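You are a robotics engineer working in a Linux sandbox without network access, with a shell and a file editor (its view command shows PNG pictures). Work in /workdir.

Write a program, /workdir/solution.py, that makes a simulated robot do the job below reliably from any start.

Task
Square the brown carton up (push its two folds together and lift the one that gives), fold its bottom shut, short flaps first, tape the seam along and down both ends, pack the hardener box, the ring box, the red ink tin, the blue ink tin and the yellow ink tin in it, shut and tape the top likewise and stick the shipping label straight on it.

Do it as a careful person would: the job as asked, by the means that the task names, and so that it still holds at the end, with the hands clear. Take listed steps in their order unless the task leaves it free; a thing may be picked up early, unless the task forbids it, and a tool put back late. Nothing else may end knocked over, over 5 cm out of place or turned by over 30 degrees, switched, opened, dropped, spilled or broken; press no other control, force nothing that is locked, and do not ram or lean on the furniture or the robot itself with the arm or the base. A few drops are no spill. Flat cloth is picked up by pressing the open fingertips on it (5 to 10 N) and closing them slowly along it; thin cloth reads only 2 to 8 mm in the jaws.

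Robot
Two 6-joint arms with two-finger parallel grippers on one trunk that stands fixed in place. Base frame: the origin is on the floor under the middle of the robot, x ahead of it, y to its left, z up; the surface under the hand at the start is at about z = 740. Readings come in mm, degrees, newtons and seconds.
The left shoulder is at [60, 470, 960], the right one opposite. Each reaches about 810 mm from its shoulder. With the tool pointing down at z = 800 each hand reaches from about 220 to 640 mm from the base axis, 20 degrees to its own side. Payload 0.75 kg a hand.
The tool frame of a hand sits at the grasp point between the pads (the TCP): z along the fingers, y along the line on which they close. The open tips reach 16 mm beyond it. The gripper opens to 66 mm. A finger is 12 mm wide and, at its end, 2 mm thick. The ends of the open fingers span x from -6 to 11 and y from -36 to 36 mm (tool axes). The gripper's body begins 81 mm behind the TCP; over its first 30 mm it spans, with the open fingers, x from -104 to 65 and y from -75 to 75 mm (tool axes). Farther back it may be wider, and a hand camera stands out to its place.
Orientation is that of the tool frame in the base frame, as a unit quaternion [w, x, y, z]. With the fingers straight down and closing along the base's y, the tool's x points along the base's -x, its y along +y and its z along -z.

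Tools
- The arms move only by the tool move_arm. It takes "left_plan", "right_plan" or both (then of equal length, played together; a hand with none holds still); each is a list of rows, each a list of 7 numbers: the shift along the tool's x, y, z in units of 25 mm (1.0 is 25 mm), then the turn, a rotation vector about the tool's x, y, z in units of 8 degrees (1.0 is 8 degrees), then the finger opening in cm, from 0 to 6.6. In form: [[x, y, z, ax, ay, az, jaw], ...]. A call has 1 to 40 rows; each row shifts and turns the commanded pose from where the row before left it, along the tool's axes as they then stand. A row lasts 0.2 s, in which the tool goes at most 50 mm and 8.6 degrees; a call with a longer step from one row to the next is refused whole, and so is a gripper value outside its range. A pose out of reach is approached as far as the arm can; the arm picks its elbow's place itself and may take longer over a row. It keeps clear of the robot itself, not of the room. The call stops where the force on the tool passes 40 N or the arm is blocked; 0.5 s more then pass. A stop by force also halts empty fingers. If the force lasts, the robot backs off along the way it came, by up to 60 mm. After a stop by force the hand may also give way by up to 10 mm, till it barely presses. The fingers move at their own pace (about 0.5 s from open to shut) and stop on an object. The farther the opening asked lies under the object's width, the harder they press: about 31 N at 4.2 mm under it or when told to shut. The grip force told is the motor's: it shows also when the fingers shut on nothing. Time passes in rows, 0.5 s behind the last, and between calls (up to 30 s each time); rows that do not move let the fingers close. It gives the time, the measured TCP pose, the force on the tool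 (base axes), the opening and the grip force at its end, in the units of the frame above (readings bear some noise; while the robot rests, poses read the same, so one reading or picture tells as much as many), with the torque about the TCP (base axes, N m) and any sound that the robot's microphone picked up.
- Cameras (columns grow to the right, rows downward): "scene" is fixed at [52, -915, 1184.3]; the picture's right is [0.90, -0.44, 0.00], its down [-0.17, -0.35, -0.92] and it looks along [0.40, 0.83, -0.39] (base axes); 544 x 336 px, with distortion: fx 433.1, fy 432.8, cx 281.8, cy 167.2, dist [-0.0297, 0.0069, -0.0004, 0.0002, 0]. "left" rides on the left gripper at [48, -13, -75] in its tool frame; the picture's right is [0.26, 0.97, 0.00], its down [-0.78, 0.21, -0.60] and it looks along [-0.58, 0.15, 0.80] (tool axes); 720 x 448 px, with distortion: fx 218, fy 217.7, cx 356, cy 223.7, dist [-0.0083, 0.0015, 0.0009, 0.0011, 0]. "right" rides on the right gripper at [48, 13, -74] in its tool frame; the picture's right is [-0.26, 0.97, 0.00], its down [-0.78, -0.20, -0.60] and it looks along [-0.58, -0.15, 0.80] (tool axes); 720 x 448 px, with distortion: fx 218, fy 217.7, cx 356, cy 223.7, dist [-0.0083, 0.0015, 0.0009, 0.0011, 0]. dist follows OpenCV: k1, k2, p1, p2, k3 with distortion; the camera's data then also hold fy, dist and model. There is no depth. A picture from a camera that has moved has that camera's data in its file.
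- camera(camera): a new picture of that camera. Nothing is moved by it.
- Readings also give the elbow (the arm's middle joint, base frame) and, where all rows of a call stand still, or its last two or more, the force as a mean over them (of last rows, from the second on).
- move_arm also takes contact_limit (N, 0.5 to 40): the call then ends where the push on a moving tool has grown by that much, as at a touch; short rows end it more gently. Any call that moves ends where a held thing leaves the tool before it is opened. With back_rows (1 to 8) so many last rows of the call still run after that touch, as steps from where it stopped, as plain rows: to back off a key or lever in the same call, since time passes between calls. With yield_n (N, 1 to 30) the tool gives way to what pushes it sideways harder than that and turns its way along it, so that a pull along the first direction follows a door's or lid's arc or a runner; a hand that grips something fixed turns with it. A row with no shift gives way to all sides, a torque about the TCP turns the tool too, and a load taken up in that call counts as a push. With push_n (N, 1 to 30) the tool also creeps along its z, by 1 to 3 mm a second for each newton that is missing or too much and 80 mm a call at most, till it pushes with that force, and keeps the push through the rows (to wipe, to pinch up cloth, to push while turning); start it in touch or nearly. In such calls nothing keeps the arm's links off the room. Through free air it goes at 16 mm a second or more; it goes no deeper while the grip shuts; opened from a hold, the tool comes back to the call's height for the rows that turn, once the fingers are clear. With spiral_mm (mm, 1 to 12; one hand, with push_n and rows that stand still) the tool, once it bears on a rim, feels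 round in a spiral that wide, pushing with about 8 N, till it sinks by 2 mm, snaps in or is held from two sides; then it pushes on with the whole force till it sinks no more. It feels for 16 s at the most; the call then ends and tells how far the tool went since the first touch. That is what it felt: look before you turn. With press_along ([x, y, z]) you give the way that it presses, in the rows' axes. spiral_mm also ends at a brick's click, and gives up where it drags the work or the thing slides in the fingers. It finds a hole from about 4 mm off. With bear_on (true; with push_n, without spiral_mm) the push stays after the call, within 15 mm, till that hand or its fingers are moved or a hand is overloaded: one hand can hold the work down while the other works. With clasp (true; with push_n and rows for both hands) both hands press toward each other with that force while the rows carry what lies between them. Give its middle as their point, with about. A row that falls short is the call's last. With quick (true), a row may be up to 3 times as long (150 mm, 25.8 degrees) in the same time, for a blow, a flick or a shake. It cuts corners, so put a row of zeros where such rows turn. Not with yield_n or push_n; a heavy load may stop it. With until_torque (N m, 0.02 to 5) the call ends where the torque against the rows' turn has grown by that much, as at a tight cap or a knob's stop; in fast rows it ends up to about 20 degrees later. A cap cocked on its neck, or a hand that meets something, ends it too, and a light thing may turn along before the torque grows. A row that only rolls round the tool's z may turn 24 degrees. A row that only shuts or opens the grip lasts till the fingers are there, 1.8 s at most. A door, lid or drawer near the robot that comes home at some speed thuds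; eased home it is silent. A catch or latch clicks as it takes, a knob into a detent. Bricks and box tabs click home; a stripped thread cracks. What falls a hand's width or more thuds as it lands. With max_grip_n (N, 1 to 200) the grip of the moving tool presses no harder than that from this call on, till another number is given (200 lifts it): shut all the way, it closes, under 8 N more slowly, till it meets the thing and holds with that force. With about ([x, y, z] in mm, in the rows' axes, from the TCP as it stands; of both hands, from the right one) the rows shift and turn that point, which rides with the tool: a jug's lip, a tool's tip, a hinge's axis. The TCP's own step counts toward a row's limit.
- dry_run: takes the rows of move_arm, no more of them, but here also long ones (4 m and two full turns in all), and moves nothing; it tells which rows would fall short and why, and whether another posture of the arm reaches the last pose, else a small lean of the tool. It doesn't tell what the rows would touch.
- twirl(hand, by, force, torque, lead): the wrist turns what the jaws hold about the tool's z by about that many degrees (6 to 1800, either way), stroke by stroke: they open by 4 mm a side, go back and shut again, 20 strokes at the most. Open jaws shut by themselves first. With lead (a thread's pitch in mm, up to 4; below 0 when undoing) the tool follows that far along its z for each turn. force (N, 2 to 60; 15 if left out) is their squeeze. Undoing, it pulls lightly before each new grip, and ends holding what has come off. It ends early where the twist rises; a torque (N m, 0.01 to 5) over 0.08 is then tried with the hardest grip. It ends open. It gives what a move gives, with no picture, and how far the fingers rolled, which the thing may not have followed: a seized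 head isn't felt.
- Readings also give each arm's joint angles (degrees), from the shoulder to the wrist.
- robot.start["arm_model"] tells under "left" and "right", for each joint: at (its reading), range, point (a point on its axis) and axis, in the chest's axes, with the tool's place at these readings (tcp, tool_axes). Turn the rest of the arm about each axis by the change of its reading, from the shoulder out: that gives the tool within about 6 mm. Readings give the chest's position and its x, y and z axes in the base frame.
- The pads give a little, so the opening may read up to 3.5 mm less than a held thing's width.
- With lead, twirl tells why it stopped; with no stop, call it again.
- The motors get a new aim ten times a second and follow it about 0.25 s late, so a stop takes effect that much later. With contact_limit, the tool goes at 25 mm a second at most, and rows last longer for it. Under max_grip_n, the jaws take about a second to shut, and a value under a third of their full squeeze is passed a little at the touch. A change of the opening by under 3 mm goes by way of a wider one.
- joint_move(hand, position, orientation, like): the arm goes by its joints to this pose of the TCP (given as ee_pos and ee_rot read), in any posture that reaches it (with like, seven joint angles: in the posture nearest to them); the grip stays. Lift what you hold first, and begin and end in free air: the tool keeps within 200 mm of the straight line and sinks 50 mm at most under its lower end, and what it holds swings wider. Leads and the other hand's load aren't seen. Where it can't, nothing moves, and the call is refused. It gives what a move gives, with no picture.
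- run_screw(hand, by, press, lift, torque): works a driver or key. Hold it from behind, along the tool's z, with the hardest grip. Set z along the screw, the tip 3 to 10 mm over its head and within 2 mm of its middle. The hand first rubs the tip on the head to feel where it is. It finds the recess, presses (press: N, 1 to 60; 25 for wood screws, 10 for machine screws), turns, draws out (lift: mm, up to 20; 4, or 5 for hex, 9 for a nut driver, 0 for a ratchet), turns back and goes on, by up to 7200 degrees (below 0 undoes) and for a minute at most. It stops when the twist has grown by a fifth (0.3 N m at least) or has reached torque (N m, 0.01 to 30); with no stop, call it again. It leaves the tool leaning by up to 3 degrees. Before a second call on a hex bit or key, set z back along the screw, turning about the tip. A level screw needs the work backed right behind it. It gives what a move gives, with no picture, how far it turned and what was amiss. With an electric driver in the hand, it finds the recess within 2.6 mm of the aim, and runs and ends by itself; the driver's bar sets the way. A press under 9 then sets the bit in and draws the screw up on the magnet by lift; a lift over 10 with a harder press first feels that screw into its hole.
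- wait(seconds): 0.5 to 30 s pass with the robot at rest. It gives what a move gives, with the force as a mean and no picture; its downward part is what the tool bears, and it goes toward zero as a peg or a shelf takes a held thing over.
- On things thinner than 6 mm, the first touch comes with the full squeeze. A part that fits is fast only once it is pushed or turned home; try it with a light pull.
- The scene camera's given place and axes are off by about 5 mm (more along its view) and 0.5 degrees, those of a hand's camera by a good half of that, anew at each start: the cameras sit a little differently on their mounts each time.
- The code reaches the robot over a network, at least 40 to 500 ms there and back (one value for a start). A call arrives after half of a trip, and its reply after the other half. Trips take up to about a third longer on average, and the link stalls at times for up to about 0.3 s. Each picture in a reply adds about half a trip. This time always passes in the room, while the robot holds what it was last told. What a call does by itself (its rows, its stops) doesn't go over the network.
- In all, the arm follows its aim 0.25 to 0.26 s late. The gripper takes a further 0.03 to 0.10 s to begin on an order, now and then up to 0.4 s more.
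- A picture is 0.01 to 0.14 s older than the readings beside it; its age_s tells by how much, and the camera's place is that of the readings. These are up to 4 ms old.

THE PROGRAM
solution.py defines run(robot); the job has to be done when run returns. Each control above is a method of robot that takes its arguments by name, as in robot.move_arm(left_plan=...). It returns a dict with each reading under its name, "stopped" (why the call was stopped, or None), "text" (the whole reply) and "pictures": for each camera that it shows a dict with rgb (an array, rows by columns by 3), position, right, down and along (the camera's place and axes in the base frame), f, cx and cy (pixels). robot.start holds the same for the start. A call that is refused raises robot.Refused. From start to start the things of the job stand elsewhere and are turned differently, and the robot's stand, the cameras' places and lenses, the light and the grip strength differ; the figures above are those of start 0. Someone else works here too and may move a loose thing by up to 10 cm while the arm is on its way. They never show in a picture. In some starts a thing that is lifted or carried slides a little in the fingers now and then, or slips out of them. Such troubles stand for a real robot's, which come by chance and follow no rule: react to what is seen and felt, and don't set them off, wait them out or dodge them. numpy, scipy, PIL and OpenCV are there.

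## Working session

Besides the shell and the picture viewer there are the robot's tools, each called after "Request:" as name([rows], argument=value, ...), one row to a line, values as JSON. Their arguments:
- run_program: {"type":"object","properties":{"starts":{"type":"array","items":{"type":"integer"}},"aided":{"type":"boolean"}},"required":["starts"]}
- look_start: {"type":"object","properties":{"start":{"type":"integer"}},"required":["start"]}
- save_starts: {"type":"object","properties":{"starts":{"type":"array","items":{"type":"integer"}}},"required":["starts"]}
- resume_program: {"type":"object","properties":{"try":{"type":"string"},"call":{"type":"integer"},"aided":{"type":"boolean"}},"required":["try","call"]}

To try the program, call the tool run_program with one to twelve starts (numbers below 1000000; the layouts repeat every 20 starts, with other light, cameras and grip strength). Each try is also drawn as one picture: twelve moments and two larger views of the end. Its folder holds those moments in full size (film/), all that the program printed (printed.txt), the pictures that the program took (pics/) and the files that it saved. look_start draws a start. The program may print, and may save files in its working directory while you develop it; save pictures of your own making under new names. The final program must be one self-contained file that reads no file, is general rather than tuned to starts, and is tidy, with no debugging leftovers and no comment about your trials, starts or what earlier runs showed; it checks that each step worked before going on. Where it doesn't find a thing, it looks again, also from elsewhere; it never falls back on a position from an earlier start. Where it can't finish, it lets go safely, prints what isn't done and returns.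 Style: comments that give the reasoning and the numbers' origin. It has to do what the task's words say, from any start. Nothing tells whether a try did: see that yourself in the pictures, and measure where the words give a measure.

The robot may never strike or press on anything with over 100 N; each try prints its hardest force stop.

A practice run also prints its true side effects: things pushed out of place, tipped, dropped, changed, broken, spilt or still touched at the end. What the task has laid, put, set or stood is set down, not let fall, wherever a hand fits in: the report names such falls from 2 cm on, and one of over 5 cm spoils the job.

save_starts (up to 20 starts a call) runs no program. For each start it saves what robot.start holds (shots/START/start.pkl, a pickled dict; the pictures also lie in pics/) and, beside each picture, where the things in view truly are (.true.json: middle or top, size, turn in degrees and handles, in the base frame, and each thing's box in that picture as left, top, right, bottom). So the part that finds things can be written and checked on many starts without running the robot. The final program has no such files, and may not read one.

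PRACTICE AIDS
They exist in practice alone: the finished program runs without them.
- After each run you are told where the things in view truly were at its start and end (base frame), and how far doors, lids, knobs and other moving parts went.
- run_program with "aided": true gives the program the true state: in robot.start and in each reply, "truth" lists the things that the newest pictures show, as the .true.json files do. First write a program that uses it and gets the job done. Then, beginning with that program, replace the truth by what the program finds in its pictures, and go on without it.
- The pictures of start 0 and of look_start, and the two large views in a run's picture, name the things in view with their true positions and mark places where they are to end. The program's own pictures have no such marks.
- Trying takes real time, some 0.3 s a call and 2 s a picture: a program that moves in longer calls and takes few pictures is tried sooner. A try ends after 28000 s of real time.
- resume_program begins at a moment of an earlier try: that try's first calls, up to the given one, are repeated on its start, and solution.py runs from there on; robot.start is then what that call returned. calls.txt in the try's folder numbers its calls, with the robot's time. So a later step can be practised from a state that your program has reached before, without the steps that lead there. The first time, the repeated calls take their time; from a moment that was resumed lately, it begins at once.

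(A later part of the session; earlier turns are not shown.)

```bash
cd /workdir; cat src/i_items.py src/n_pack.py
```

```text
# ----------------------------------------------------------------------------------------------
# Picking and placing the five items, which all stand on the left arm's side
# ----------------------------------------------------------------------------------------------

PAD = vec(2, 0, 8)      # the point between the fingers that is brought to an item's middle
RELEASE = 8             # how much wider than an item the jaws open to let it go
ASIDE = 200             # left of this y an item is out of the carton's way


def item_grasp(item, lean, spin):
    """The tool in an item's frame: across its width, near its top, leaning along its length."""
    return touching((item.size[2] - 9) * Z, attitude(lean, spin, spin), PAD)


def lean_of(grasp):
    return atan2(-grasp.R[2, 0], -grasp.R[2, 2])


def item_balls(item, grasp):
    length, width, height = item.size
    r = min(width, height) / 2
    middles = [(x, y, height / 2) for x in np.linspace(r - length / 2, length / 2 - r, 4) for y in (r - width / 2, width / 2 - r)]
    return np.column_stack([grasp.inv() @ middles, np.full(len(middles), r + 1)])


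def holds(arm, item):
    return abs(arm.width - item.size[1] + 1.5) < 5


def grasps(bench, item, leans):
    """Ways to take an item off the table: room, the tool in the item's frame, joint angles above."""
    arm, blocks, options = bench.rig.left, bench.blocks(item), []
    for lean, spin in product(leans, range(0, 360, 30 if item in bench.tins else 180)):
        grasp = item_grasp(item, lean, spin)
        room, q = ease(arm, [(item.pose @ grasp).moved(h * Z) for h in (80, 40, 0)], blocks)
        options.append((min(room, 15) - abs(lean) / 20 - np.abs(q - arm.q).max() / 100, grasp, q))
    return options


def slide_out(bench, item):
    """Draw an item that the jaws can't get round into the open, with the fingertips on its top."""
    rig, arm, blocks, options = bench.rig, bench.rig.left, bench.blocks(item), []
    for azimuth, spin in product(range(0, 360, 30), range(0, 360, 90)):
        start = touching(item.pose.p + item.size[2] * Z + 10 * heading(azimuth), attitude(25, azimuth, azimuth + spin))
        shift = 45 * heading(azimuth)
        room, q = ease(arm, [start.ahead(-80), start, start.moved(shift)], blocks, 0)
        gap = gap_of_blocks([(pose.moved(shift), half) for pose, half in item.blocks], blocks)
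        options.append((min(room, gap / 2), start, shift, q))
    start, shift, q = best(options, f"slide the {item.name} out")
    arm.jaw = 0
    travel(rig, bench.blocks(), left=q)
    rig.move(left=[start.ahead(-5), Press(start, -4 * Z), Press(start.moved(1.2 * shift), -4 * Z),
                   start.moved(shift).ahead(-60)], step=8)
    item.pose, arm.jaw = item.pose.moved(shift), OPEN


def pick(bench, item, leans):
    """Lift an item off the table. Its frame is turned, as its symmetry allows, so that the jaws
    close along its y."""
    rig, arm = bench.rig, bench.rig.left
    for _ in range(7):
        room, grasp, q = roomiest(grasps(bench, item, leans))
        note(f"take {item.name}", (room,))
        if room < -1:
            slide_out(bench, item)
            continue
        arm.jaw = OPEN
        travel(rig, bench.blocks(), left=q)
        if not bench.stayed(item, [rig.look("left")]):
            continue
        rig.move(left=(item.pose @ grasp).moved(32 * Z), step=20)
        rig.settle(arm)
        rig.move(left=item.pose @ grasp, step=10)
        rig.settle(arm)
        if np.linalg.norm(arm.pose.p - (item.pose @ grasp).p) < 6:
            rig.grip(arm, 0, max_grip_n=20)
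        if holds(arm, item):
            # The jaws centre the item between them; the other two ways it stays where it stood.
            grasp = grasp @ Pose(((item.pose @ grasp).inv() @ arm.pose).p * (1, 0, 1))
            rig.move(left=arm.goal.moved(65 * Z), step=15)
            if holds(arm, item):
                arm.held, spin = item_balls(item, grasp), Pose(R=rot_z(grasp.yaw))
                item.pose, bench.in_hand, bench.item_grasp = item.pose @ spin, item, spin.inv() @ grasp
                return
        rig.grip(arm, OPEN)
        rig.move(left=q)
    raise Trouble(f"the {item.name} could not be picked up")


def sight_held(bench, view):
    """Take the grasp as the hand's camera shows it: the item may have slid or swung between the pads."""
    arm, item, grasp = bench.rig.left, bench.in_hand, bench.item_grasp

    def seen(numbers):
        return (Pose(numbers[:3] + PAD, rot_y(numbers[3])) @ Pose(-PAD) @ grasp.inv()).inv()

    paint, solids = item.looks[0]
    numbers, agreement = fit(lambda numbers: [([view], paint, [view.tool @ seen(numbers).inv() @ solid for solid in solids])],
                             np.zeros(4), [6, 1, 5, 5], reaches=(12, 8, 5, 3, 2))
    note("held", (agreement, numbers[:3], numbers[3]))
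    grasp = seen(numbers) if agreement > 0.4 else grasp
    item.pose, arm.held, bench.item_grasp = view.tool @ grasp.inv(), item_balls(item, grasp), grasp


def set_down(bench, pose, rise, sideways=np.zeros(3)):
    """Lower the held item from right above a pose, or from a little to its side, let go and draw
    the fingers up. False, with the item still in hand, if something is in the way."""
    rig, arm, item, down = bench.rig, bench.rig.left, bench.in_hand, pose @ bench.item_grasp
    rig.move(left=down.moved(sideways + 52 * Z), step=15)
    rig.settle(arm, within=1.2)
    rig.move(left=[down.moved(sideways + 8 * Z), down.moved(7 * Z)], step=7)
    if arm.force[2] > 5 and arm.pose.p[2] > arm.goal.p[2] + 6:
        rig.move(left=down.moved(rise * Z), step=15)
        return False
    rig.move(left=Press(down, -Z), step=4)
    item.pose, arm.held, bench.in_hand = pose, None, None
    rig.grip(arm, item.size[1] + RELEASE)
    rig.move(left=arm.pose.moved(30 * Z), step=8)
    rig.move(left=down.moved(rise * Z), step=25)
    return True


def lost(bench):
    """After a carry: whether the item has slipped out. If so, it is looked for."""
    arm, item = bench.rig.left, bench.in_hand
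    if holds(arm, item):
        return False
    item.pose, arm.held, bench.in_hand = on_table(*arm.pose.p[:2], 0), None, None
    bench.rig.grip(arm, OPEN)
    bench.rig.move(left=arm.pose.moved(30 * Z))
    bench.find(item)
    return True


def free_spot(bench):
    """A place out of the way, in easy reach, with room for the fingers all round the held item.
    Gives the item's pose there and the joint angles above it."""
    arm, item, grasp, blocks, spots, options = bench.rig.left, bench.in_hand, bench.item_grasp, bench.blocks(), [], []
    for x, y, turn in product(range(220, 600, 15), range(ASIDE + 20, 500, 15), (0, 50, -50)):
        pose = on_table(x, y, item.pose.yaw + turn)
        reach = np.linalg.norm((pose.p - SHOULDER["left"])[:2])
        balls = item_balls(item, pose.inv())
        if 270 < reach < 520 and min(bench.inset(ball[:3]) - ball[3] for ball in balls) > 30:
            gap = gap_to_blocks(balls, blocks)
            spots.append((min(gap, 45) - np.linalg.norm(pose.p - item.pose.p) / 50 - abs(turn) / 60, pose))
    for worth, pose in sorted(spots, key=lambda spot: -spot[0])[:100]:
        room, q = ease(arm, [(pose @ grasp).moved(h * Z) for h in (65, 30, 0)], blocks, near=arm.q)
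        options.append((min(room, 15) + worth / 3 - np.abs(q - arm.q).max() / 100, pose, q))
    return best(options, f"put the {item.name} aside", 5)


def put_aside(bench):
    rig, item = bench.rig, bench.in_hand
    for _ in range(3):
        spot, q = free_spot(bench)
        travel(rig, bench.blocks(), left=q)
        if lost(bench):
            return
        sight_held(bench, rig.look("left"))
        if set_down(bench, spot, 70):
            return
        for other in bench.items:
            if other not in (item, *bench.packed):
                bench.find(other)
    raise Trouble(f"the {item.name} could not be set down")


def clear_space(bench):
    """Put the items that stand where the carton is to be worked on farther to the left."""
    for _ in range(2 * len(bench.items)):
        near = [item for item in bench.items if item.pose.p[1] < ASIDE]
        if not near:
            return
        leans = (0, 15, -15, 30, -30)
        item = max(near, key=lambda item: roomiest(grasps(bench, item, leans))[0])
        pick(bench, item, leans)
        put_aside(bench)
    raise Trouble("the items could not be put aside")


# ----------------------------------------------------------------------------------------------
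# Packing
# ----------------------------------------------------------------------------------------------

FLARE = -56     # bent out so far, the long flaps let the hand's cameras in
FLOOR = BOARD / 2 - SHORT_HINGE
# As they are creased, the top short flaps sweep both ends of the carton: they pass a tin within
# 50 mm of the middle and the ring box within 68. So the items go into the middle, the hardener box
# on two of the tins. In the order of Bench.items: x, y, height, the tilt that the edges of the
# bottom flaps give them, and how far off along y they come down, to keep off their neighbours.
SLOTS = [(37, -33, 0, -8, 0), (-25, -50, -1, 5, 8), (-24, 3, -1, 5, 12), (24, 48, -1, -6, 0), (-13, -12, 38, 5, 0)]


def slot_pose(slot, mirror):
    """In the carton's frame: the item's pose, and the way to where it comes down."""
    x, y, height, tilt, off = slot
    return Pose((mirror[0] * x, mirror[1] * y, FLOOR + height), rot_y(mirror[0] * tilt)), mirror[1] * off * Y


def over_rim(slot):
    """How far above its slot an item is clear of the flaps."""
    return LONG_HINGE + FLAP + 20 - FLOOR - slot[2]


def ways_in(bench, carton, item, slot, mirror, grasps=None):
    """Ways to lower an item into a slot: room, the grasp, the item's pose there, joint angles above."""
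    arm, options, rim = bench.rig.left, [], carton.rim
    blocks, opening = [*bench.blocks(bench.carton, *bench.items), *rim], item.size[1] + RELEASE
    contents = [block(carton.pose @ other.pose, *extents) for other in bench.packed for extents in other.body]
    hand, (place, sideways) = hand_balls("left", opening), slot_pose(slot, mirror)
    for grasp in grasps or [item_grasp(item, lean, 0) for lean in range(2, 39, 6)]:
        for turn in range(0, 360, 15) if item in bench.tins else (90, 270):
            pose = place @ Pose(R=rot_z(turn))
            way = [carton.pose @ pose.moved(off) @ grasp for off in (sideways + over_rim(slot) * Z, sideways + 7 * Z, 0)]
            balls = np.column_stack([way[-1] @ hand[:, :3], hand[:, 3]])
            if gap_to_blocks(balls, rim) > -5:
                room, q = ease(arm, way, blocks, opening)
                # A finger may graze a neighbour, which gives way.
                room = min(room, 14, gap_to_blocks(balls, contents) + 8)
                options.append((room - np.abs(q - arm.q).max() / 200, grasp, pose, q))
    return options


def packing_plan(bench, carton):
    """The room to pack, and which way round the slots are best laid."""
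    return roomiest((min(roomiest(ways_in(bench, carton, item, slot, mirror))[0] for item, slot in zip(bench.items, SLOTS)), mirror)
                    for mirror in product((1, -1), repeat=2))


def turn_upright(bench):
    """Turn the carton over on to its taped bottom, at a place where the left hand can pack it."""
    if not bench.carton.lower[0]:
        bench.carton = Carton(bench.carton.pose @ Pose(R=rot_y(180)), lower=(90,) * 4)
    carton, options, places = bench.carton, [], []
    next_place = taping_place(bench, carton)
    for place in product(range(300, 425, 20), range(-70, 40, 15), (-10, -20, -30)):
        flared = carton.but(upper=(0, 0, FLARE, FLARE)).at(*place)
        # Farther than 565 mm from its shoulder, the hand cannot lean as it must.
        too_far = max(np.linalg.norm(place[:2] - SHOULDER["left"][:2]) - 565, 0)
        room = min(footing(bench, flared) - 5, pinch_plan(bench, [flared, carton.at(*next_place)])[0], 10 - too_far / 4)
        options.append((room - np.linalg.norm(place - vec(340, -10, -20)) / 40, place))
    for room, place in sorted(options, reverse=True)[:6]:
        upright = carton.at(*place)
        places.append((min(room, long_flap_plan(bench, upright, FLARE)[0],
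                           packing_plan(bench, upright.but(upper=(0, 0, -25, -25)))[0]), place))
    for _ in range(4):
        plans, (start, tilt) = [], tilt_of(bench.carton, Y)
        for (room, place), tilt in product(places, (180, -180) if abs(tilt) > 170 else [tilt]):
            plan = turn_plan(bench, turning(carton, start, tilt, Y, place), FLANK_OF,
                             range(-60, 61, 15), [(-33, 33), (-20, 33), (-33, 20), (-10, 25), (20, 33)])
            plans.append((min(room, plan[0]) + (room + plan[0]) / 10, *plan[1:]))
        if turn_over(bench, Y, *best(plans, "turn the carton upright", -5)):
            return
    raise Trouble("the carton could not be turned upright")


def flare(bench):
    for _ in range(3):
        if max(bench.carton.upper[2:]) > -16:
            bend_long_flaps(bench, FLARE)


def pack_item(bench, item, slot, mirror):
    """False if it has to be taken up again. Once packed, its pose is kept in the carton's frame."""
    rig, arm = bench.rig, bench.rig.left
    options = ways_in(bench, bench.carton, item, slot, mirror)
    pick(bench, item, {round(lean_of(option[1])) for option in options if option[0] > roomiest(options)[0] - 3})
    for _ in range(4):
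        grasp = bench.item_grasp
        room, *way = roomiest(ways_in(bench, bench.carton, item, slot, mirror, [grasp]))
        note("way in", (room, lean_of(grasp), way and way[1].yaw))
        if room < -4:
            break
        _, pose, q = way
        travel(rig, bench.blocks(), left=q - arm.error(q))
        if lost(bench):
            return False
        views = [rig.look(camera) for camera in rig.mounts]
        sight_held(bench, views[0])
        slid = max(np.linalg.norm(bench.item_grasp.p - grasp.p), abs(lean_of(bench.item_grasp) - lean_of(grasp)))
        if bench.carton_stayed(views) and slid < 6:
            frame = bench.carton.pose
            if set_down(bench, frame @ pose, over_rim(slot), frame.R @ slot_pose(slot, mirror)[1]):
                item.pose = pose
                bench.packed.append(item)
                return True
    put_aside(bench)
    return False


def look_inside(bench):
    """From above, the left hand sees best where the carton and its contents are."""
    rig, middle = bench.rig, bench.carton.pose.p
    rig.left.jaw = OPEN
    above = bench.view_from(rig.left, middle, homeward(rig.left, middle), 8, 350)
    carton = bench.sight_standing((0.5, 0.5, 8, 8), [above, rig.look("right")])
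    for item in bench.packed:
        blocks = [block(carton.pose @ other.pose, *extents) for other in bench.packed if other is not item for extents in other.body]
        pose, agreement = item.fitted([above], carton.pose @ item.pose, [*blocks, *carton.rim], reaches=(9, 5, 3))
        note(item.name, (agreement, carton.pose.inv() @ pose.p))
        if agreement > 0.5:
            item.pose = carton.pose.inv() @ pose


def pack(bench):
    rig = bench.rig
    # The right hand watches the carton from where it is out of the left one's way.
    rig.right.jaw = OPEN
    travel(rig, bench.blocks(), right=bench.viewpoint(rig.right, bench.carton.pose.p, -100, 45, 450, balls_of(rig.left)))
    look_inside(bench)
    mirror, = best([packing_plan(bench, bench.carton)], "pack the carton", -4)
    for item, slot in zip(bench.items, SLOTS):
        if item in bench.packed:
            continue
        if not any(pack_item(bench, item, slot, mirror) for _ in range(4)):
            raise Trouble(f"the {item.name} could not be packed")
        look_inside(bench)
        ishow(item)
```

```bash
cd /workdir && awk -F'[][ ]' '$2>=96 && $2<=125 || $2>=420 && $2<=465' runs/082_start36/dev.txt | cut -c1-170 | head -60
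```

```text
[96 153s] CHECKPOINT clear wall=138
[96 153s]  . square the carton up 4.02 P[ 330. -171.  740.]z[0.0, 0.0, 1.0]y-90
[100 159s]  . carton 0.81 [-0.5  1.1  0. ]
[105 166s]  . heel -1.76
[106 169s] rise: L err[ 0.7 -1.4 -0.4] F[ 0. 21.  6.] w64 R err[-0.7  2.6 -1.1] F[  1. -18.  -4.] w66
[107 176s] stopped: stopped in row 30 (right hand): the force on the tool passed its limit at 42 N (the readings are from after the stop); the commanded pose is now the m
[107 176s] rise: L err[0. 0. 0.] F[-2.  4.  2.] w64 R err[0. 0. 0.] F[1. 0. 1.] w66
[110 180s] alone: L err[-0.5  0.   1.7] F[ 3. -3. -0.] w64 R err[-0.2 -4.2 -2.6] F[-2. -0. -0.] w66
[111 187s] 115: L err[-1.8  1.7  1.2] F[ 3. -2. -1.] w64 R err[  2.4 -10.1 -12. ] F[-3. -3.  1.] w66
[113 196s] over: L err[-2.1  2.2  1.5] F[ 2. -2. -1.] w64 R err[ 3.7 -8.5 -8.6] F[-2. -3.  1.] w66
[114 202s]  . look 19.24 [65.  1. 97.  2. 42. -3.]
[114 202s]  . look 19.59 [ -10.  -16.  115.   40.   88. -101.]
[118 204s]  . carton 0.18 [ 340. -152.  -92.   79.]
[118 204s]  . carton 0.94 [ 339. -151.  -91.    2.]
[118 204s] squared: L err[-3.1  2.6  2.9] F[ 0.  0. -2.] w64 R err[-3.4 -7.3 -1.3] F[ 3. -1.  1.] w66
[118 204s]  . square the carton up 0.81 P[ 340. -160.  740.]z[0.0, 0.0, 1.0]y-80
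[118 204s]  . slide the carton along 14.14 P[-88.  -4.  21.]z[0.48, 0.25, -0.84]y-152 [63. 39. 82.  0. 26.  0.]
[118 204s]  . slide the carton along 22.66 P[201.  -1.  28.]z[-0.04, 0.08, -1.0]y-66 [ 23.   3. 133.  -0.  38.   0.]
[122 210s]  . carton still 0.82 [-0.2 -0.6 -0. ]
[124 214s]  . work 8.65 [-1.4  0.6 -0.7] [ 1.   1.3 -2.2]
[125 215s]  . work 9.20 [-2.8  0.7 -1.6] [ 1.3  1.9 -3.3]
[420 767s]  . carton 0.90 [324. -54. -30.   1.   2.  -1. -25. -28.]
[420 767s] seen: L err[ 0.2 -0.1  2. ] F[-1.  1. -2.] w66 R err[-4.4 -2.5  0.3] F[ 0. -0.  0.] w66
[420 767s]  . ring box 0.45 [ 42.1 -31.  -44.8]
[420 767s]  . red ink tin 1.00 [-22.3 -49.1 -45.8]
[420 767s]  . take blue ink tin 13.71
[422 772s]  . blue ink tin 0.62 [ 1.7 -2.2  0. ]
[428 780s]  . way in 11.50 8.00 119.91
[432 784s]  . held 0.96 [0.4 0.1 1. ] -2.20
[432 784s]  . carton still 0.93 [-0.  -0.3  0.1]
[439 796s] TROUBLE line  done pack pack_item set_down move <run_path>.Trouble: the left arm does not reach that far
[443 802s]  . look 19.97 [  2. -28. 131.  47.  72. -91.]
[444 803s]  . look 18.26 [62. 41. 38.  0. 93. -1.]
[447 804s]  . carton 0.94 [323. -54. -30.   0.   2.  -0. -26. -27.]
[447 804s] seen: L err[  0.   0. -16.] F[-0. -1. -1.] w66 R err[-0.7 -2.  -0.3] F[-3. -0. -2.] w66
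[447 804s]  . ring box 0.46 [ 42.3 -32.6 -44.8]
[447 804s]  . red ink tin 1.00 [-22.1 -48.7 -45.8]
[447 804s]  . pack the carton -0.32
[447 804s]  . take blue ink tin 11.30
[449 808s]  . blue ink tin 0.92 [-0.  -0.6  0. ]
[456 818s]  . way in 8.61 8.00 119.91
[460 819s]  . held 0.89 [ 0.4 -0.1 -0. ] -1.27
[460 819s]  . carton still 0.84 [ 0.1 -0.3  0.1]
[464 828s] TROUBLE line  done pack pack_item set_down move <run_path>.Trouble: the left arm does not reach that far
```

```bash
cd /workdir && wc -l src/*.py && cat src/i_items.py
```

```text
   175 src/a_geom.py
   278 src/b_robot.py
   122 src/c_view.py
   224 src/d_room.py
   140 src/dev.py
    77 src/e_carton.py
   183 src/f_fit.py
   172 src/g_things.py
   260 src/h_survey.py
   180 src/i_items.py
   161 src/j_square.py
   126 src/k_turn.py
   115 src/l_flaps.py
   247 src/m_gun.py
   161 src/m_tape.py
   140 src/n_pack.py
   170 src/o_label.py
   103 src/p_job.py
  3034 total


# ----------------------------------------------------------------------------------------------
# Picking and placing the five items, which all stand on the left arm's side
# ----------------------------------------------------------------------------------------------

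PAD = vec(2, 0, 8)      # the point between the fingers that is brought to an item's middle
RELEASE = 8             # how much wider than an item the jaws open to let it go
ASIDE = 200             # left of this y an item is out of the carton's way


def item_grasp(item, lean, spin):
    """The tool in an item's frame: across its width, near its top, leaning along its length."""
    return touching((item.size[2] - 9) * Z, attitude(lean, spin, spin), PAD)


def lean_of(grasp):
    return atan2(-grasp.R[2, 0], -grasp.R[2, 2])


def item_balls(item, grasp):
    length, width, height = item.size
    r = min(width, height) / 2
    middles = [(x, y, height / 2) for x in np.linspace(r - length / 2, length / 2 - r, 4) for y in (r - width / 2, width / 2 - r)]
    return np.column_stack([grasp.inv() @ middles, np.full(len(middles), r + 1)])


def holds(arm, item):
    return abs(arm.width - item.size[1] + 1.5) < 5


def grasps(bench, item, leans):
    """Ways to take an item off the table: room, the tool in the item's frame, joint angles above."""
    arm, blocks, options = bench.rig.left, bench.blocks(item), []
    for lean, spin in product(leans, range(0, 360, 30 if item in bench.tins else 180)):
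        grasp = item_grasp(item, lean, spin)
        room, q = ease(arm, [(item.pose @ grasp).moved(h * Z) for h in (80, 40, 0)], blocks)
        options.append((min(room, 15) - abs(lean) / 20 - np.abs(q - arm.q).max() / 100, grasp, q))
    return options


def slide_out(bench, item):
    """Draw an item that the jaws can't get round into the open, with the fingertips on its top."""
    rig, arm, blocks, options = bench.rig, bench.rig.left, bench.blocks(item), []
    for azimuth, spin in product(range(0, 360, 30), range(0, 360, 90)):
        start = touching(item.pose.p + item.size[2] * Z + 10 * heading(azimuth), attitude(25, azimuth, azimuth + spin))
        shift = 45 * heading(azimuth)
        room, q = ease(arm, [start.ahead(-80), start, start.moved(shift)], blocks, 0)
        gap = gap_of_blocks([(pose.moved(shift), half) for pose, half in item.blocks], blocks)
        options.append((min(room, gap / 2), start, shift, q))
    start, shift, q = best(options, f"slide the {item.name} out")
    arm.jaw = 0
    travel(rig, bench.blocks(), left=q)
    rig.move(left=[start.ahead(-5), Press(start, -4 * Z), Press(start.moved(1.2 * shift), -4 * Z),
                   start.moved(shift).ahead(-60)], step=8)
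    item.pose, arm.jaw = item.pose.moved(shift), OPEN


def pick(bench, item, leans):
    """Lift an item off the table. Its frame is turned, as its symmetry allows, so that the jaws
    close along its y."""
    rig, arm = bench.rig, bench.rig.left
    for _ in range(7):
        room, grasp, q = roomiest(grasps(bench, item, leans))
        note(f"take {item.name}", (room,))
        if room < -1:
            slide_out(bench, item)
            continue
        arm.jaw = OPEN
        travel(rig, bench.blocks(), left=q)
        if not bench.stayed(item, [rig.look("left")]):
            continue
        rig.move(left=(item.pose @ grasp).moved(32 * Z), step=20)
        rig.settle(arm)
        rig.move(left=item.pose @ grasp, step=10)
        rig.settle(arm)
        if np.linalg.norm(arm.pose.p - (item.pose @ grasp).p) < 6:
            rig.grip(arm, 0, max_grip_n=20)
        if holds(arm, item):
            # The jaws centre the item between them; the other two ways it stays where it stood.
            grasp = grasp @ Pose(((item.pose @ grasp).inv() @ arm.pose).p * (1, 0, 1))
            rig.move(left=arm.goal.moved(65 * Z), step=15)
            if holds(arm, item):
                arm.held, spin = item_balls(item, grasp), Pose(R=rot_z(grasp.yaw))
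                item.pose, bench.in_hand, bench.item_grasp = item.pose @ spin, item, spin.inv() @ grasp
                return
        rig.grip(arm, OPEN)
        rig.move(left=q)
    raise Trouble(f"the {item.name} could not be picked up")


def sight_held(bench, view):
    """Take the grasp as the hand's camera shows it: the item may have slid or swung between the pads."""
    arm, item, grasp = bench.rig.left, bench.in_hand, bench.item_grasp

    def seen(numbers):
        return (Pose(numbers[:3] + PAD, rot_y(numbers[3])) @ Pose(-PAD) @ grasp.inv()).inv()

    paint, solids = item.looks[0]
    numbers, agreement = fit(lambda numbers: [([view], paint, [view.tool @ seen(numbers).inv() @ solid for solid in solids])],
                             np.zeros(4), [6, 1, 5, 5], reaches=(12, 8, 5, 3, 2))
    note("held", (agreement, numbers[:3], numbers[3]))
    grasp = seen(numbers) if agreement > 0.4 else grasp
    item.pose, arm.held, bench.item_grasp = view.tool @ grasp.inv(), item_balls(item, grasp), grasp


def set_down(bench, pose, rise, sideways=np.zeros(3)):
    """Lower the held item from right above a pose, or from a little to its side, let go and draw
    the fingers up. False, with the item still in hand, if something is in the way."""
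    rig, arm, item, down = bench.rig, bench.rig.left, bench.in_hand, pose @ bench.item_grasp
    rig.move(left=down.moved(sideways + 52 * Z), step=15)
    rig.settle(arm, within=1.2)
    rig.move(left=[down.moved(sideways + 8 * Z), down.moved(7 * Z)], step=7)
    if arm.force[2] > 5 and arm.pose.p[2] > arm.goal.p[2] + 6:
        rig.move(left=down.moved(rise * Z), step=15)
        return False
    rig.move(left=Press(down, -Z), step=4)
    item.pose, arm.held, bench.in_hand = pose, None, None
    rig.grip(arm, item.size[1] + RELEASE)
    rig.move(left=arm.pose.moved(30 * Z), step=8)
    rig.move(left=down.moved(rise * Z), step=25)
    return True


def lost(bench):
    """After a carry: whether the item has slipped out. If so, it is looked for."""
    arm, item = bench.rig.left, bench.in_hand
    if holds(arm, item):
        return False
    item.pose, arm.held, bench.in_hand = on_table(*arm.pose.p[:2], 0), None, None
    bench.rig.grip(arm, OPEN)
    bench.rig.move(left=arm.pose.moved(30 * Z))
    bench.find(item)
    return True


def free_spot(bench):
    """A place out of the way, in easy reach, with room for the fingers all round the held item.
    Gives the item's pose there and the joint angles above it."""
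    arm, item, grasp, blocks, spots, options = bench.rig.left, bench.in_hand, bench.item_grasp, bench.blocks(), [], []
    for x, y, turn in product(range(220, 600, 15), range(ASIDE + 20, 500, 15), (0, 50, -50)):
        pose = on_table(x, y, item.pose.yaw + turn)
        reach = np.linalg.norm((pose.p - SHOULDER["left"])[:2])
        balls = item_balls(item, pose.inv())
        if 270 < reach < 520 and min(bench.inset(ball[:3]) - ball[3] for ball in balls) > 30:
            gap = gap_to_blocks(balls, blocks)
            spots.append((min(gap, 45) - np.linalg.norm(pose.p - item.pose.p) / 50 - abs(turn) / 60, pose))
    for worth, pose in sorted(spots, key=lambda spot: -spot[0])[:100]:
        room, q = ease(arm, [(pose @ grasp).moved(h * Z) for h in (65, 30, 0)], blocks, near=arm.q)
        options.append((min(room, 15) + worth / 3 - np.abs(q - arm.q).max() / 100, pose, q))
    return best(options, f"put the {item.name} aside", 5)


def put_aside(bench):
    rig, item = bench.rig, bench.in_hand
    for _ in range(3):
        spot, q = free_spot(bench)
        travel(rig, bench.blocks(), left=q)
        if lost(bench):
            return
        sight_held(bench, rig.look("left"))
        if set_down(bench, spot, 70):
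            return
        for other in bench.items:
            if other not in (item, *bench.packed):
                bench.find(other)
    raise Trouble(f"the {item.name} could not be set down")


def clear_space(bench):
    """Put the items that stand where the carton is to be worked on farther to the left."""
    for _ in range(2 * len(bench.items)):
        near = [item for item in bench.items if item.pose.p[1] < ASIDE]
        if not near:
            return
        leans = (0, 15, -15, 30, -30)
        item = max(near, key=lambda item: roomiest(grasps(bench, item, leans))[0])
        pick(bench, item, leans)
        put_aside(bench)
    raise Trouble("the items could not be put aside")
```

```bash
cd /workdir && cat src/n_pack.py && cat src/p_job.py
```

```text
# ----------------------------------------------------------------------------------------------
# Packing
# ----------------------------------------------------------------------------------------------

FLARE = -56     # bent out so far, the long flaps let the hand's cameras in
FLOOR = BOARD / 2 - SHORT_HINGE
# As they are creased, the top short flaps sweep both ends of the carton: they pass a tin within
# 50 mm of the middle and the ring box within 68. So the items go into the middle, the hardener box
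# on two of the tins. In the order of Bench.items: x, y, height, the tilt that the edges of the
# bottom flaps give them, and how far off along y they come down, to keep off their neighbours.
SLOTS = [(37, -33, 0, -8, 0), (-25, -50, -1, 5, 8), (-24, 3, -1, 5, 12), (24, 48, -1, -6, 0), (-13, -12, 38, 5, 0)]


def slot_pose(slot, mirror):
    """In the carton's frame: the item's pose, and the way to where it comes down."""
    x, y, height, tilt, off = slot
    return Pose((mirror[0] * x, mirror[1] * y, FLOOR + height), rot_y(mirror[0] * tilt)), mirror[1] * off * Y


def over_rim(slot):
    """How far above its slot an item is clear of the flaps."""
    return LONG_HINGE + FLAP + 20 - FLOOR - slot[2]


def ways_in(bench, carton, item, slot, mirror, grasps=None):
    """Ways to lower an item into a slot: room, the grasp, the item's pose there, joint angles above."""
    arm, options, rim = bench.rig.left, [], carton.rim
    blocks, opening = [*bench.blocks(bench.carton, *bench.items), *rim], item.size[1] + RELEASE
    contents = [block(carton.pose @ other.pose, *extents) for other in bench.packed for extents in other.body]
    hand, (place, sideways) = hand_balls("left", opening), slot_pose(slot, mirror)
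    for grasp in grasps or [item_grasp(item, lean, 0) for lean in range(2, 39, 6)]:
        for turn in range(0, 360, 15) if item in bench.tins else (90, 270):
            pose = place @ Pose(R=rot_z(turn))
            way = [carton.pose @ pose.moved(off) @ grasp for off in (sideways + over_rim(slot) * Z, sideways + 7 * Z, 0)]
            balls = np.column_stack([way[-1] @ hand[:, :3], hand[:, 3]])
            if gap_to_blocks(balls, rim) > -5:
                room, q = ease(arm, way, blocks, opening)
                # A finger may graze a neighbour, which gives way.
                room = min(room, 14, gap_to_blocks(balls, contents) + 8)
                options.append((room - np.abs(q - arm.q).max() / 200, grasp, pose, q))
    return options


def packing_plan(bench, carton):
    """The room to pack, and which way round the slots are best laid."""
    return roomiest((min(roomiest(ways_in(bench, carton, item, slot, mirror))[0] for item, slot in zip(bench.items, SLOTS)), mirror)
                    for mirror in product((1, -1), repeat=2))


def turn_upright(bench):
    """Turn the carton over on to its taped bottom, at a place where the left hand can pack it."""
    if not bench.carton.lower[0]:
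        bench.carton = Carton(bench.carton.pose @ Pose(R=rot_y(180)), lower=(90,) * 4)
    carton, options, places = bench.carton, [], []
    next_place = taping_place(bench, carton)
    for place in product(range(300, 425, 20), range(-70, 40, 15), (-10, -20, -30)):
        flared = carton.but(upper=(0, 0, FLARE, FLARE)).at(*place)
        # Farther than 565 mm from its shoulder, the hand cannot lean as it must.
        too_far = max(np.linalg.norm(place[:2] - SHOULDER["left"][:2]) - 565, 0)
        room = min(footing(bench, flared) - 5, pinch_plan(bench, [flared, carton.at(*next_place)])[0], 10 - too_far / 4)
        options.append((room - np.linalg.norm(place - vec(340, -10, -20)) / 40, place))
    for room, place in sorted(options, reverse=True)[:6]:
        upright = carton.at(*place)
        places.append((min(room, long_flap_plan(bench, upright, FLARE)[0],
                           packing_plan(bench, upright.but(upper=(0, 0, -25, -25)))[0]), place))
    for _ in range(4):
        plans, (start, tilt) = [], tilt_of(bench.carton, Y)
        for (room, place), tilt in product(places, (180, -180) if abs(tilt) > 170 else [tilt]):
            plan = turn_plan(bench, turning(carton, start, tilt, Y, place), FLANK_OF,
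                             range(-60, 61, 15), [(-33, 33), (-20, 33), (-33, 20), (-10, 25), (20, 33)])
            plans.append((min(room, plan[0]) + (room + plan[0]) / 10, *plan[1:]))
        if turn_over(bench, Y, *best(plans, "turn the carton upright", -5)):
            return
    raise Trouble("the carton could not be turned upright")


def flare(bench):
    for _ in range(3):
        if max(bench.carton.upper[2:]) > -16:
            bend_long_flaps(bench, FLARE)


def pack_item(bench, item, slot, mirror):
    """False if it has to be taken up again. Once packed, its pose is kept in the carton's frame."""
    rig, arm = bench.rig, bench.rig.left
    options = ways_in(bench, bench.carton, item, slot, mirror)
    pick(bench, item, {round(lean_of(option[1])) for option in options if option[0] > roomiest(options)[0] - 3})
    for _ in range(4):
        grasp = bench.item_grasp
        room, *way = roomiest(ways_in(bench, bench.carton, item, slot, mirror, [grasp]))
        note("way in", (room, lean_of(grasp), way and way[1].yaw))
        if room < -4:
            break
        _, pose, q = way
        travel(rig, bench.blocks(), left=q - arm.error(q))
        if lost(bench):
            return False
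        views = [rig.look(camera) for camera in rig.mounts]
        sight_held(bench, views[0])
        slid = max(np.linalg.norm(bench.item_grasp.p - grasp.p), abs(lean_of(bench.item_grasp) - lean_of(grasp)))
        if bench.carton_stayed(views) and slid < 6:
            frame = bench.carton.pose
            if set_down(bench, frame @ pose, over_rim(slot), frame.R @ slot_pose(slot, mirror)[1]):
                item.pose = pose
                bench.packed.append(item)
                return True
    put_aside(bench)
    return False


def look_inside(bench):
    """From above, the left hand sees best where the carton and its contents are."""
    rig, middle = bench.rig, bench.carton.pose.p
    rig.left.jaw = OPEN
    above = bench.view_from(rig.left, middle, homeward(rig.left, middle), 8, 350)
    carton = bench.sight_standing((0.5, 0.5, 8, 8), [above, rig.look("right")])
    for item in bench.packed:
        blocks = [block(carton.pose @ other.pose, *extents) for other in bench.packed if other is not item for extents in other.body]
        pose, agreement = item.fitted([above], carton.pose @ item.pose, [*blocks, *carton.rim], reaches=(9, 5, 3))
        note(item.name, (agreement, carton.pose.inv() @ pose.p))
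        if agreement > 0.5:
            item.pose = carton.pose.inv() @ pose


def pack(bench):
    rig = bench.rig
    # The right hand watches the carton from where it is out of the left one's way.
    rig.right.jaw = OPEN
    travel(rig, bench.blocks(), right=bench.viewpoint(rig.right, bench.carton.pose.p, -100, 45, 450, balls_of(rig.left)))
    look_inside(bench)
    mirror, = best([packing_plan(bench, bench.carton)], "pack the carton", -4)
    for item, slot in zip(bench.items, SLOTS):
        if item in bench.packed:
            continue
        if not any(pack_item(bench, item, slot, mirror) for _ in range(4)):
            raise Trouble(f"the {item.name} could not be packed")
        look_inside(bench)
        ishow(item)


# ----------------------------------------------------------------------------------------------
# The job
# ----------------------------------------------------------------------------------------------

def shut_short_flaps(bench):
    """If the second pinch feels wrong too, the long flaps will show whether the short ones are in."""
    for _ in range(3):
        if fold_short_flaps(bench, taping_place(bench, bench.carton)) and min(bench.carton.upper[:2]) > 70:
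            return


def shut_long_flaps(bench):
    """From 36 degrees on, the open fingers can span both flaps and hold them down."""
    for _ in range(3):
        if min(bench.carton.upper[2:]) > 37:
            return
        bend_long_flaps(bench, 89)
    if min(bench.carton.upper[2:]) < 34:
        raise Trouble("the long flaps do not shut")


def tape_end(bench):
    """The first strip counts if its two tails were both heard and seen, a later one if either."""
    first = True
    for _ in range(5):
        if bench.tails_heard is None:
            if taping_room(bench, bench.carton, GUN_SWUNG[1])[0] < -2:
                move_carton(bench, taping_place(bench, bench.carton))
            shut_long_flaps(bench)
            take_gun(bench)
            tape_seam(bench)
            put_gun_back(bench)
        if bench.tails_heard is not None:
            holding, seen = tape_shown(bench)
            heard, bench.tails_heard = bench.tails_heard, None
            if holding and (heard and seen if first else heard or seen):
                return
            first = False
    raise Trouble("the tape does not hold the seam")


def tidy_up(bench):
    for _ in range(3):
        if bench.gun_hangs or bench.gun_fallen and not bench.rig.right.load:
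            take_gun(bench)
        if not bench.rig.right.load:
            return
        put_gun_back(bench)


def let_go(bench):
    """After trouble: ease off, draw both hands up, and set down what they still hold."""
    rig = bench.rig
    for arm in rig.arms.values():
        arm.bias = np.zeros(6)
        if arm.held is None:
            arm.jaw = min(arm.width + 20, OPEN)
        with suppress(Trouble):
            rig.move(**{arm.side: arm.pose}, step=8)
            for _ in range(4):
                if gap_to_blocks(balls_of(arm), [TABLE_BLOCK, *bench.blocks(bench.gun)]) < 25:
                    rig.move(**{arm.side: arm.goal.ahead(-12).moved(30 * Z)}, step=10)
    with suppress(Trouble):
        if bench.in_hand and not lost(bench):
            put_aside(bench)
    with suppress(Trouble):
        if rig.right.load and not holds_gun(rig.right):
            find_fallen_gun(bench)
        if rig.right.load or bench.tails_heard is not None:
            tidy_up(bench)


STEPS = [("finding the things", Bench.survey), ("making room", clear_space), ("squaring the carton up", square_up),
         ("turning its bottom up", stand_on_end), ("folding the bottom's short flaps", shut_short_flaps),
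         ("folding its long flaps", shut_long_flaps), ("taping the bottom", tape_end),
         ("turning the carton upright", turn_upright), ("opening it wide", flare), ("packing the five items", pack),
         ("folding the top's short flaps", shut_short_flaps), ("folding its long flaps", shut_long_flaps),
         ("taping the top", tape_end), ("laying the label on", place_label), ("pressing it on straight", press_label),
         ("putting the tape gun back", tidy_up)]


def done(bench, step):
    """Each step goes on from where things stand, so after trouble it can be tried again."""
    for _ in range(4):
        try:
            step(bench)
            return True
        except Trouble as trouble:
            print(f"Trouble: {trouble}.")
            trace()
            let_go(bench)
    return False


def run(robot):
    bench = Bench(Rig(robot))
    for k, (_, step) in enumerate(STEPS):
        if not done(bench, step):
            print("Not done: " + ", ".join(name for name, _ in STEPS[k:]) + ".")
            return
    print("The carton is packed, taped at bottom and top, and labelled.")
```

```bash
cd /workdir && cat src/b_robot.py
```

```text
# ----------------------------------------------------------------------------------------------
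# The arms
# ----------------------------------------------------------------------------------------------

SIDES = ("left", "right")
OPEN = 66.0
TIP = 16.0                      # the fingertips lie this far beyond the TCP
HEEL, TOE = vec(-3.5, 0, TIP), vec(8, 0, TIP)       # their two corners

# A joint stops short of its command by its friction (degrees, from command minus reading in slow
# free moves); the two lifting joints also hang a little below it.
FRICTION = vec(0.22, 0.6, 0.52, 0.15, 0.12, 0.35)
DROOP = vec(0, -0.2, -0.1, 0, 0, 0)
# Degrees that a joint gives per N m (command minus reading against the force, pushing on things).
COMPLIANCE = vec(0.75, 0.28, 0.25, 0.55, 0.33, 3.0)


class Trouble(Exception):
    """A step could not be done."""


class Slipped(Trouble):
    """A thing has left the hand."""

    def __init__(self, thing):
        super().__init__(f"the {thing.name} slipped out of the hand")


def gravity_torques(side, q):
    """N m about each joint from the weight of three links of about 0.8 kg."""
    tool, points, joint_axes = chain(side, q)
    shoulder, elbow, wrist = points[1:4]
    middles = [(1, shoulder + 0.72 * (elbow - shoulder)), (2, elbow + 0.62 * (wrist - elbow)),
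               (5, wrist + 0.5 * (tool.p - wrist))]
    torques = np.zeros(6)
    for last, middle in middles:
        about = (np.cross((middle - points) / 1000, -8.0 * Z) * joint_axes).sum(1)
        torques[:last + 1] += about[:last + 1]
    return torques


def camera_pose(picture):
    return Pose(picture["position"], axes(picture["along"], picture["right"]))


class Arm:
    """One arm. `pose` and `goal` are where the tool truly is and is meant to be; `aim` is the
    pose that the robot has been commanded, which leads the goal by the friction and by `bias`."""

    def __init__(self, side, reply):
        self.side = side
        self.offsets = np.zeros(6)          # true joint angle minus reading
        self.sag = np.zeros(6)              # the same, per N m of the arm's weight
        self.base = Pose()                  # how the whole arm is off its given place
        self.bias = np.zeros(6)
        self.lead = np.zeros(6)
        self.touch_point = TIP * Z          # where the tool touches the work (tool frame)
        self.load, self.load_point = 0.0, np.zeros(3)
        self.held = None                    # balls round what the hand holds (tool frame)
        self.fixtures = ROBOT_BLOCKS        # what it must always keep clear of
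        self.jaw = OPEN
        self.read(reply)
        self.restart()
        self.eye = self.aim.inv() @ camera_pose(reply["pictures"][side])

    def read(self, reply):
        """The tool's pose reads steadier than the joint angles, so these only pick the posture."""
        s = self.side
        tool = Pose(reply[s + "_ee_pos"], Rotation.from_quat(np.roll(reply[s + "_ee_rot"], -1)).as_matrix())
        angles = np.delete(np.array(reply[s + "_joint angles"], float), 2)
        off = forward(s, angles)
        twist = np.r_[np.degrees(tool.p - off.p) / 1000, rotvec(tool.R @ off.R.T)]
        self.q = angles + np.linalg.pinv(jacobian(s, angles), 0.01) @ twist
        self.force = np.array(reply.get(s + "_mean force", reply[s + "_wrist_force"]), float)
        self.width = reply[s + "_width"]

    def restart(self):
        """After a stop the robot takes the measured pose as its command."""
        self.goal_q = self.q.copy()
        self.push = np.zeros(3)
        self.aim = forward(self.side, self.q)

    def error(self, q):
        return self.offsets + self.sag * gravity_torques(self.side, q)

    def true(self, q):
        return self.base @ forward(self.side, q + self.error(q))

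    @property
    def pose(self):
        return self.true(self.q)

    @property
    def goal(self):
        return self.true(self.goal_q)

    def joints_for(self, pose, near=None):
        q = inverse(self.side, self.base.inv() @ pose, near)
        return q - self.error(q)

    def give(self, q, force, at):
        """How far the joints give when the tool's point `at` pushes with a force."""
        lever = forward(self.side, q).R @ at / 1000
        return COMPLIANCE * (jacobian(self.side, q).T @ np.r_[force, np.cross(lever, force)])

    def shortfall(self):
        """What the touch point lacks of its goal (mm), and the push that would make up for it."""
        lack = self.goal @ self.touch_point - self.pose @ self.touch_point
        here = forward(self.side, self.q) @ self.touch_point
        yields = np.column_stack([forward(self.side, self.q + self.give(self.q, force, self.touch_point))
                                  @ self.touch_point - here for force in (X, Y, Z)])
        # The added 1 mm/N keeps the push small along a stretched arm, which hardly yields.
        return lack, np.linalg.solve(yields + np.eye(3), lack)

    def row_to(self, q, push):
        """The row that takes the command on to joint angles q, pushing with a force."""
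        self.lead = np.clip(self.lead + 4 * (q - self.goal_q), -FRICTION, FRICTION)
        self.goal_q, self.push = q, push
        ahead = (self.lead + DROOP + self.bias + self.give(q, push, self.touch_point)
                 + self.give(q, self.load * Z, self.load_point))
        step = self.aim.inv() @ forward(self.side, q + ahead)
        step = Pose().toward(step, 1 / max(1, np.linalg.norm(step.p) / 49, np.linalg.norm(rotvec(step.R)) / 8.5))
        self.aim = self.aim @ step
        return [*map(float, step.p / 25), *map(float, rotvec(step.R) / 8), self.jaw / 10]


class Press(Pose):
    """A goal at which the tool also pushes with a force (N, base axes)."""

    def __init__(self, pose, force):
        super().__init__(pose.p, pose.R)
        self.force = np.array(force, float)


class Swing:
    """A goal that is reached by turning the joints evenly, not along a straight line."""

    def __init__(self, pose, near=None):
        self.pose, self.near = pose, near


class Rig:
    def __init__(self, robot):
        self.robot = robot
        self.arms = {side: Arm(side, robot.start) for side in SIDES}
        self.left, self.right = self.arms["left"], self.arms["right"]
        self.mounts = {camera: Pose() for camera in (*SIDES, "scene")}      # true pose in the told one
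        self.white = {camera: np.full(3, 200.0) for camera in self.mounts}  # the table's colour
        self.heard = ""

    def leg(self, arm, q, goal, count):
        """Joint angles of `count` rows from q to a goal."""
        parts = np.arange(1, count + 1) / count
        if isinstance(goal, Swing):
            goal = arm.joints_for(goal.pose, goal.near)
        if not isinstance(goal, Pose):
            return [q + part * (goal - q) for part in parts]
        start, track = arm.true(q), []
        for part in parts:
            q = q + wrap(arm.joints_for(start.toward(goal, part), q) - q)
            # A joint that would go a little past its range waits at its end.
            within = np.clip(q, JOINT_MIN + 2, JOINT_MAX - 2)
            track.append(within if np.abs(within - q).max() < 15 else q)
        return track

    def move(self, left=None, right=None, step=36.0, turn=6.5, **options):
        """Take one or both hands through their goals together, by at most `step` mm and `turn`
        degrees a row (the rest up to the robot's 50 mm and 8.6 degrees is for the friction lead).
        Gives the reason if the robot stopped on the way."""
        ways = {self.arms[s]: w if isinstance(w, list) else [w]
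                for s, w in zip(SIDES, (left, right)) if w is not None}
        tracks = {arm: [(arm.goal_q, arm.push)] for arm in ways}
        for k in range(max(map(len, ways.values()))):
            goals = {arm: way[min(k, len(way) - 1)] for arm, way in ways.items()}
            pushes = {arm: getattr(goal, "force", np.zeros(3)) for arm, goal in goals.items()}
            count = int(1 + max(np.linalg.norm(pushes[arm] - tracks[arm][-1][1]) for arm in ways) // 5)
            while True:
                legs = {arm: self.leg(arm, tracks[arm][-1][0], goals[arm], count) for arm in ways}
                excess = 0.0
                for arm, leg in legs.items():
                    poses = [forward(arm.side, q) for q in [tracks[arm][-1][0]] + leg]
                    for a, b in zip(poses, poses[1:]):
                        excess = max(excess, np.linalg.norm(b.p - a.p) / step,
                                     np.linalg.norm(rotvec(a.R.T @ b.R)) / turn)
                if excess <= 1.02:
                    break
                count = max(count + 1, int(count * excess))
            for arm, leg in legs.items():
                tracks[arm] += zip(leg, np.linspace(tracks[arm][-1][1], pushes[arm], count + 1)[1:])
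        for arm, track in tracks.items():
            worst = min((q for q, _ in track[1:]), key=joint_margin)
            if joint_margin(worst) < 0.5:
                raise Trouble(f"the {arm.side} arm does not reach that far")
        first = 1
        while first < len(track):
            stopped = self.send({arm: track[first:first + 40] for arm, track in tracks.items()}, options)
            if not stopped:
                first += 40
            elif "left the tool" in stopped and all(arm.held is None for arm in tracks):
                # The robot also stops when a flap gives way between the jaws.
                first += int(re.search(r"row (\d+)", stopped)[1])
            else:
                return stopped
        return None

    def work(self, limit=8.0, within=5.0, step=10.0, **ways):
        """Like move, against work that resists: the arms yield by up to 7 mm a newton, so after
        each goal they push harder, by `limit` N at most, toward what they lack of it."""
        extra = {side: np.zeros(3) for side in ways}
        for goals in zip(*ways.values()):
            for _ in range(3):
                self.move(step=step, **{side: Press(goal, getattr(goal, "force", 0) + extra[side])
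                                        for side, goal in zip(ways, goals)})
                worst = 0.0
                for side in ways:
                    lack, push = self.arms[side].shortfall()
                    worst = max(worst, np.linalg.norm(lack))
                    extra[side] += 0.9 * push
                    extra[side] /= max(1, np.linalg.norm(extra[side]) / limit)
                note("work", (worst, *extra.values()))
                if worst < within:
                    break
        return worst

    def send(self, tracks, options):
        before = {arm: (arm.aim, arm.goal_q, arm.push) for arm in tracks}
        plans = {arm.side + "_plan": [arm.row_to(*row) for row in track] for arm, track in tracks.items()}
        try:
            reply = self.robot.move_arm(**plans, **options)
        except self.robot.Refused as refusal:
            for arm in tracks:
                arm.aim, arm.goal_q, arm.push = before[arm]
            raise Trouble(f"a move was refused ({refusal})")
        for arm in self.arms.values():
            arm.read(reply)
        self.heard += str(reply.get("heard", ""))
        stopped = reply["stopped"] or ("out of reach" if "out of reach" in reply["text"] else None)
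        if stopped:
            for arm in self.arms.values():
                arm.restart()
        return stopped

    def by_joints(self, arm, q):
        aim = forward(arm.side, q)
        try:
            arm.read(self.robot.joint_move(hand=arm.side, position=aim.p.tolist(), like=np.insert(q, 2, 0).tolist(),
                                           orientation=np.roll(Rotation.from_matrix(aim.R).as_quat(), 1).tolist()))
        except self.robot.Refused as refusal:
            raise Trouble(f"a move was refused ({refusal})")
        arm.aim, arm.goal_q = aim, q

    def stay(self, arm, rows=1, **options):
        return self.send({arm: [(arm.goal_q, arm.push)] * rows}, options)

    def settle(self, *arms, within=2.0, tries=2):
        """In free air: make up for what the joints still lack of their goal."""
        for _ in range(tries):
            off = [arm for arm in arms if np.linalg.norm(arm.pose.p - arm.goal.p) > within
                   or np.abs(arm.q - arm.goal_q).max() > 0.4 * within]
            if not off:
                return
            tracks = {}
            for arm in off:
                lack = arm.goal_q - arm.q
                arm.bias += 0.6 * np.clip(lack, -4, 4)
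                tracks[arm] = [(arm.q + lack / 2, arm.push), (arm.goal_q, arm.push)]
                arm.goal_q = arm.q
            self.send(tracks, {})

    def grip(self, arm, opening, **options):
        arm.jaw = opening
        self.stay(arm, **options)
        return arm.width

    def look(self, camera):
        return View(self, camera, self.robot.camera(camera=camera)["pictures"][camera])
```

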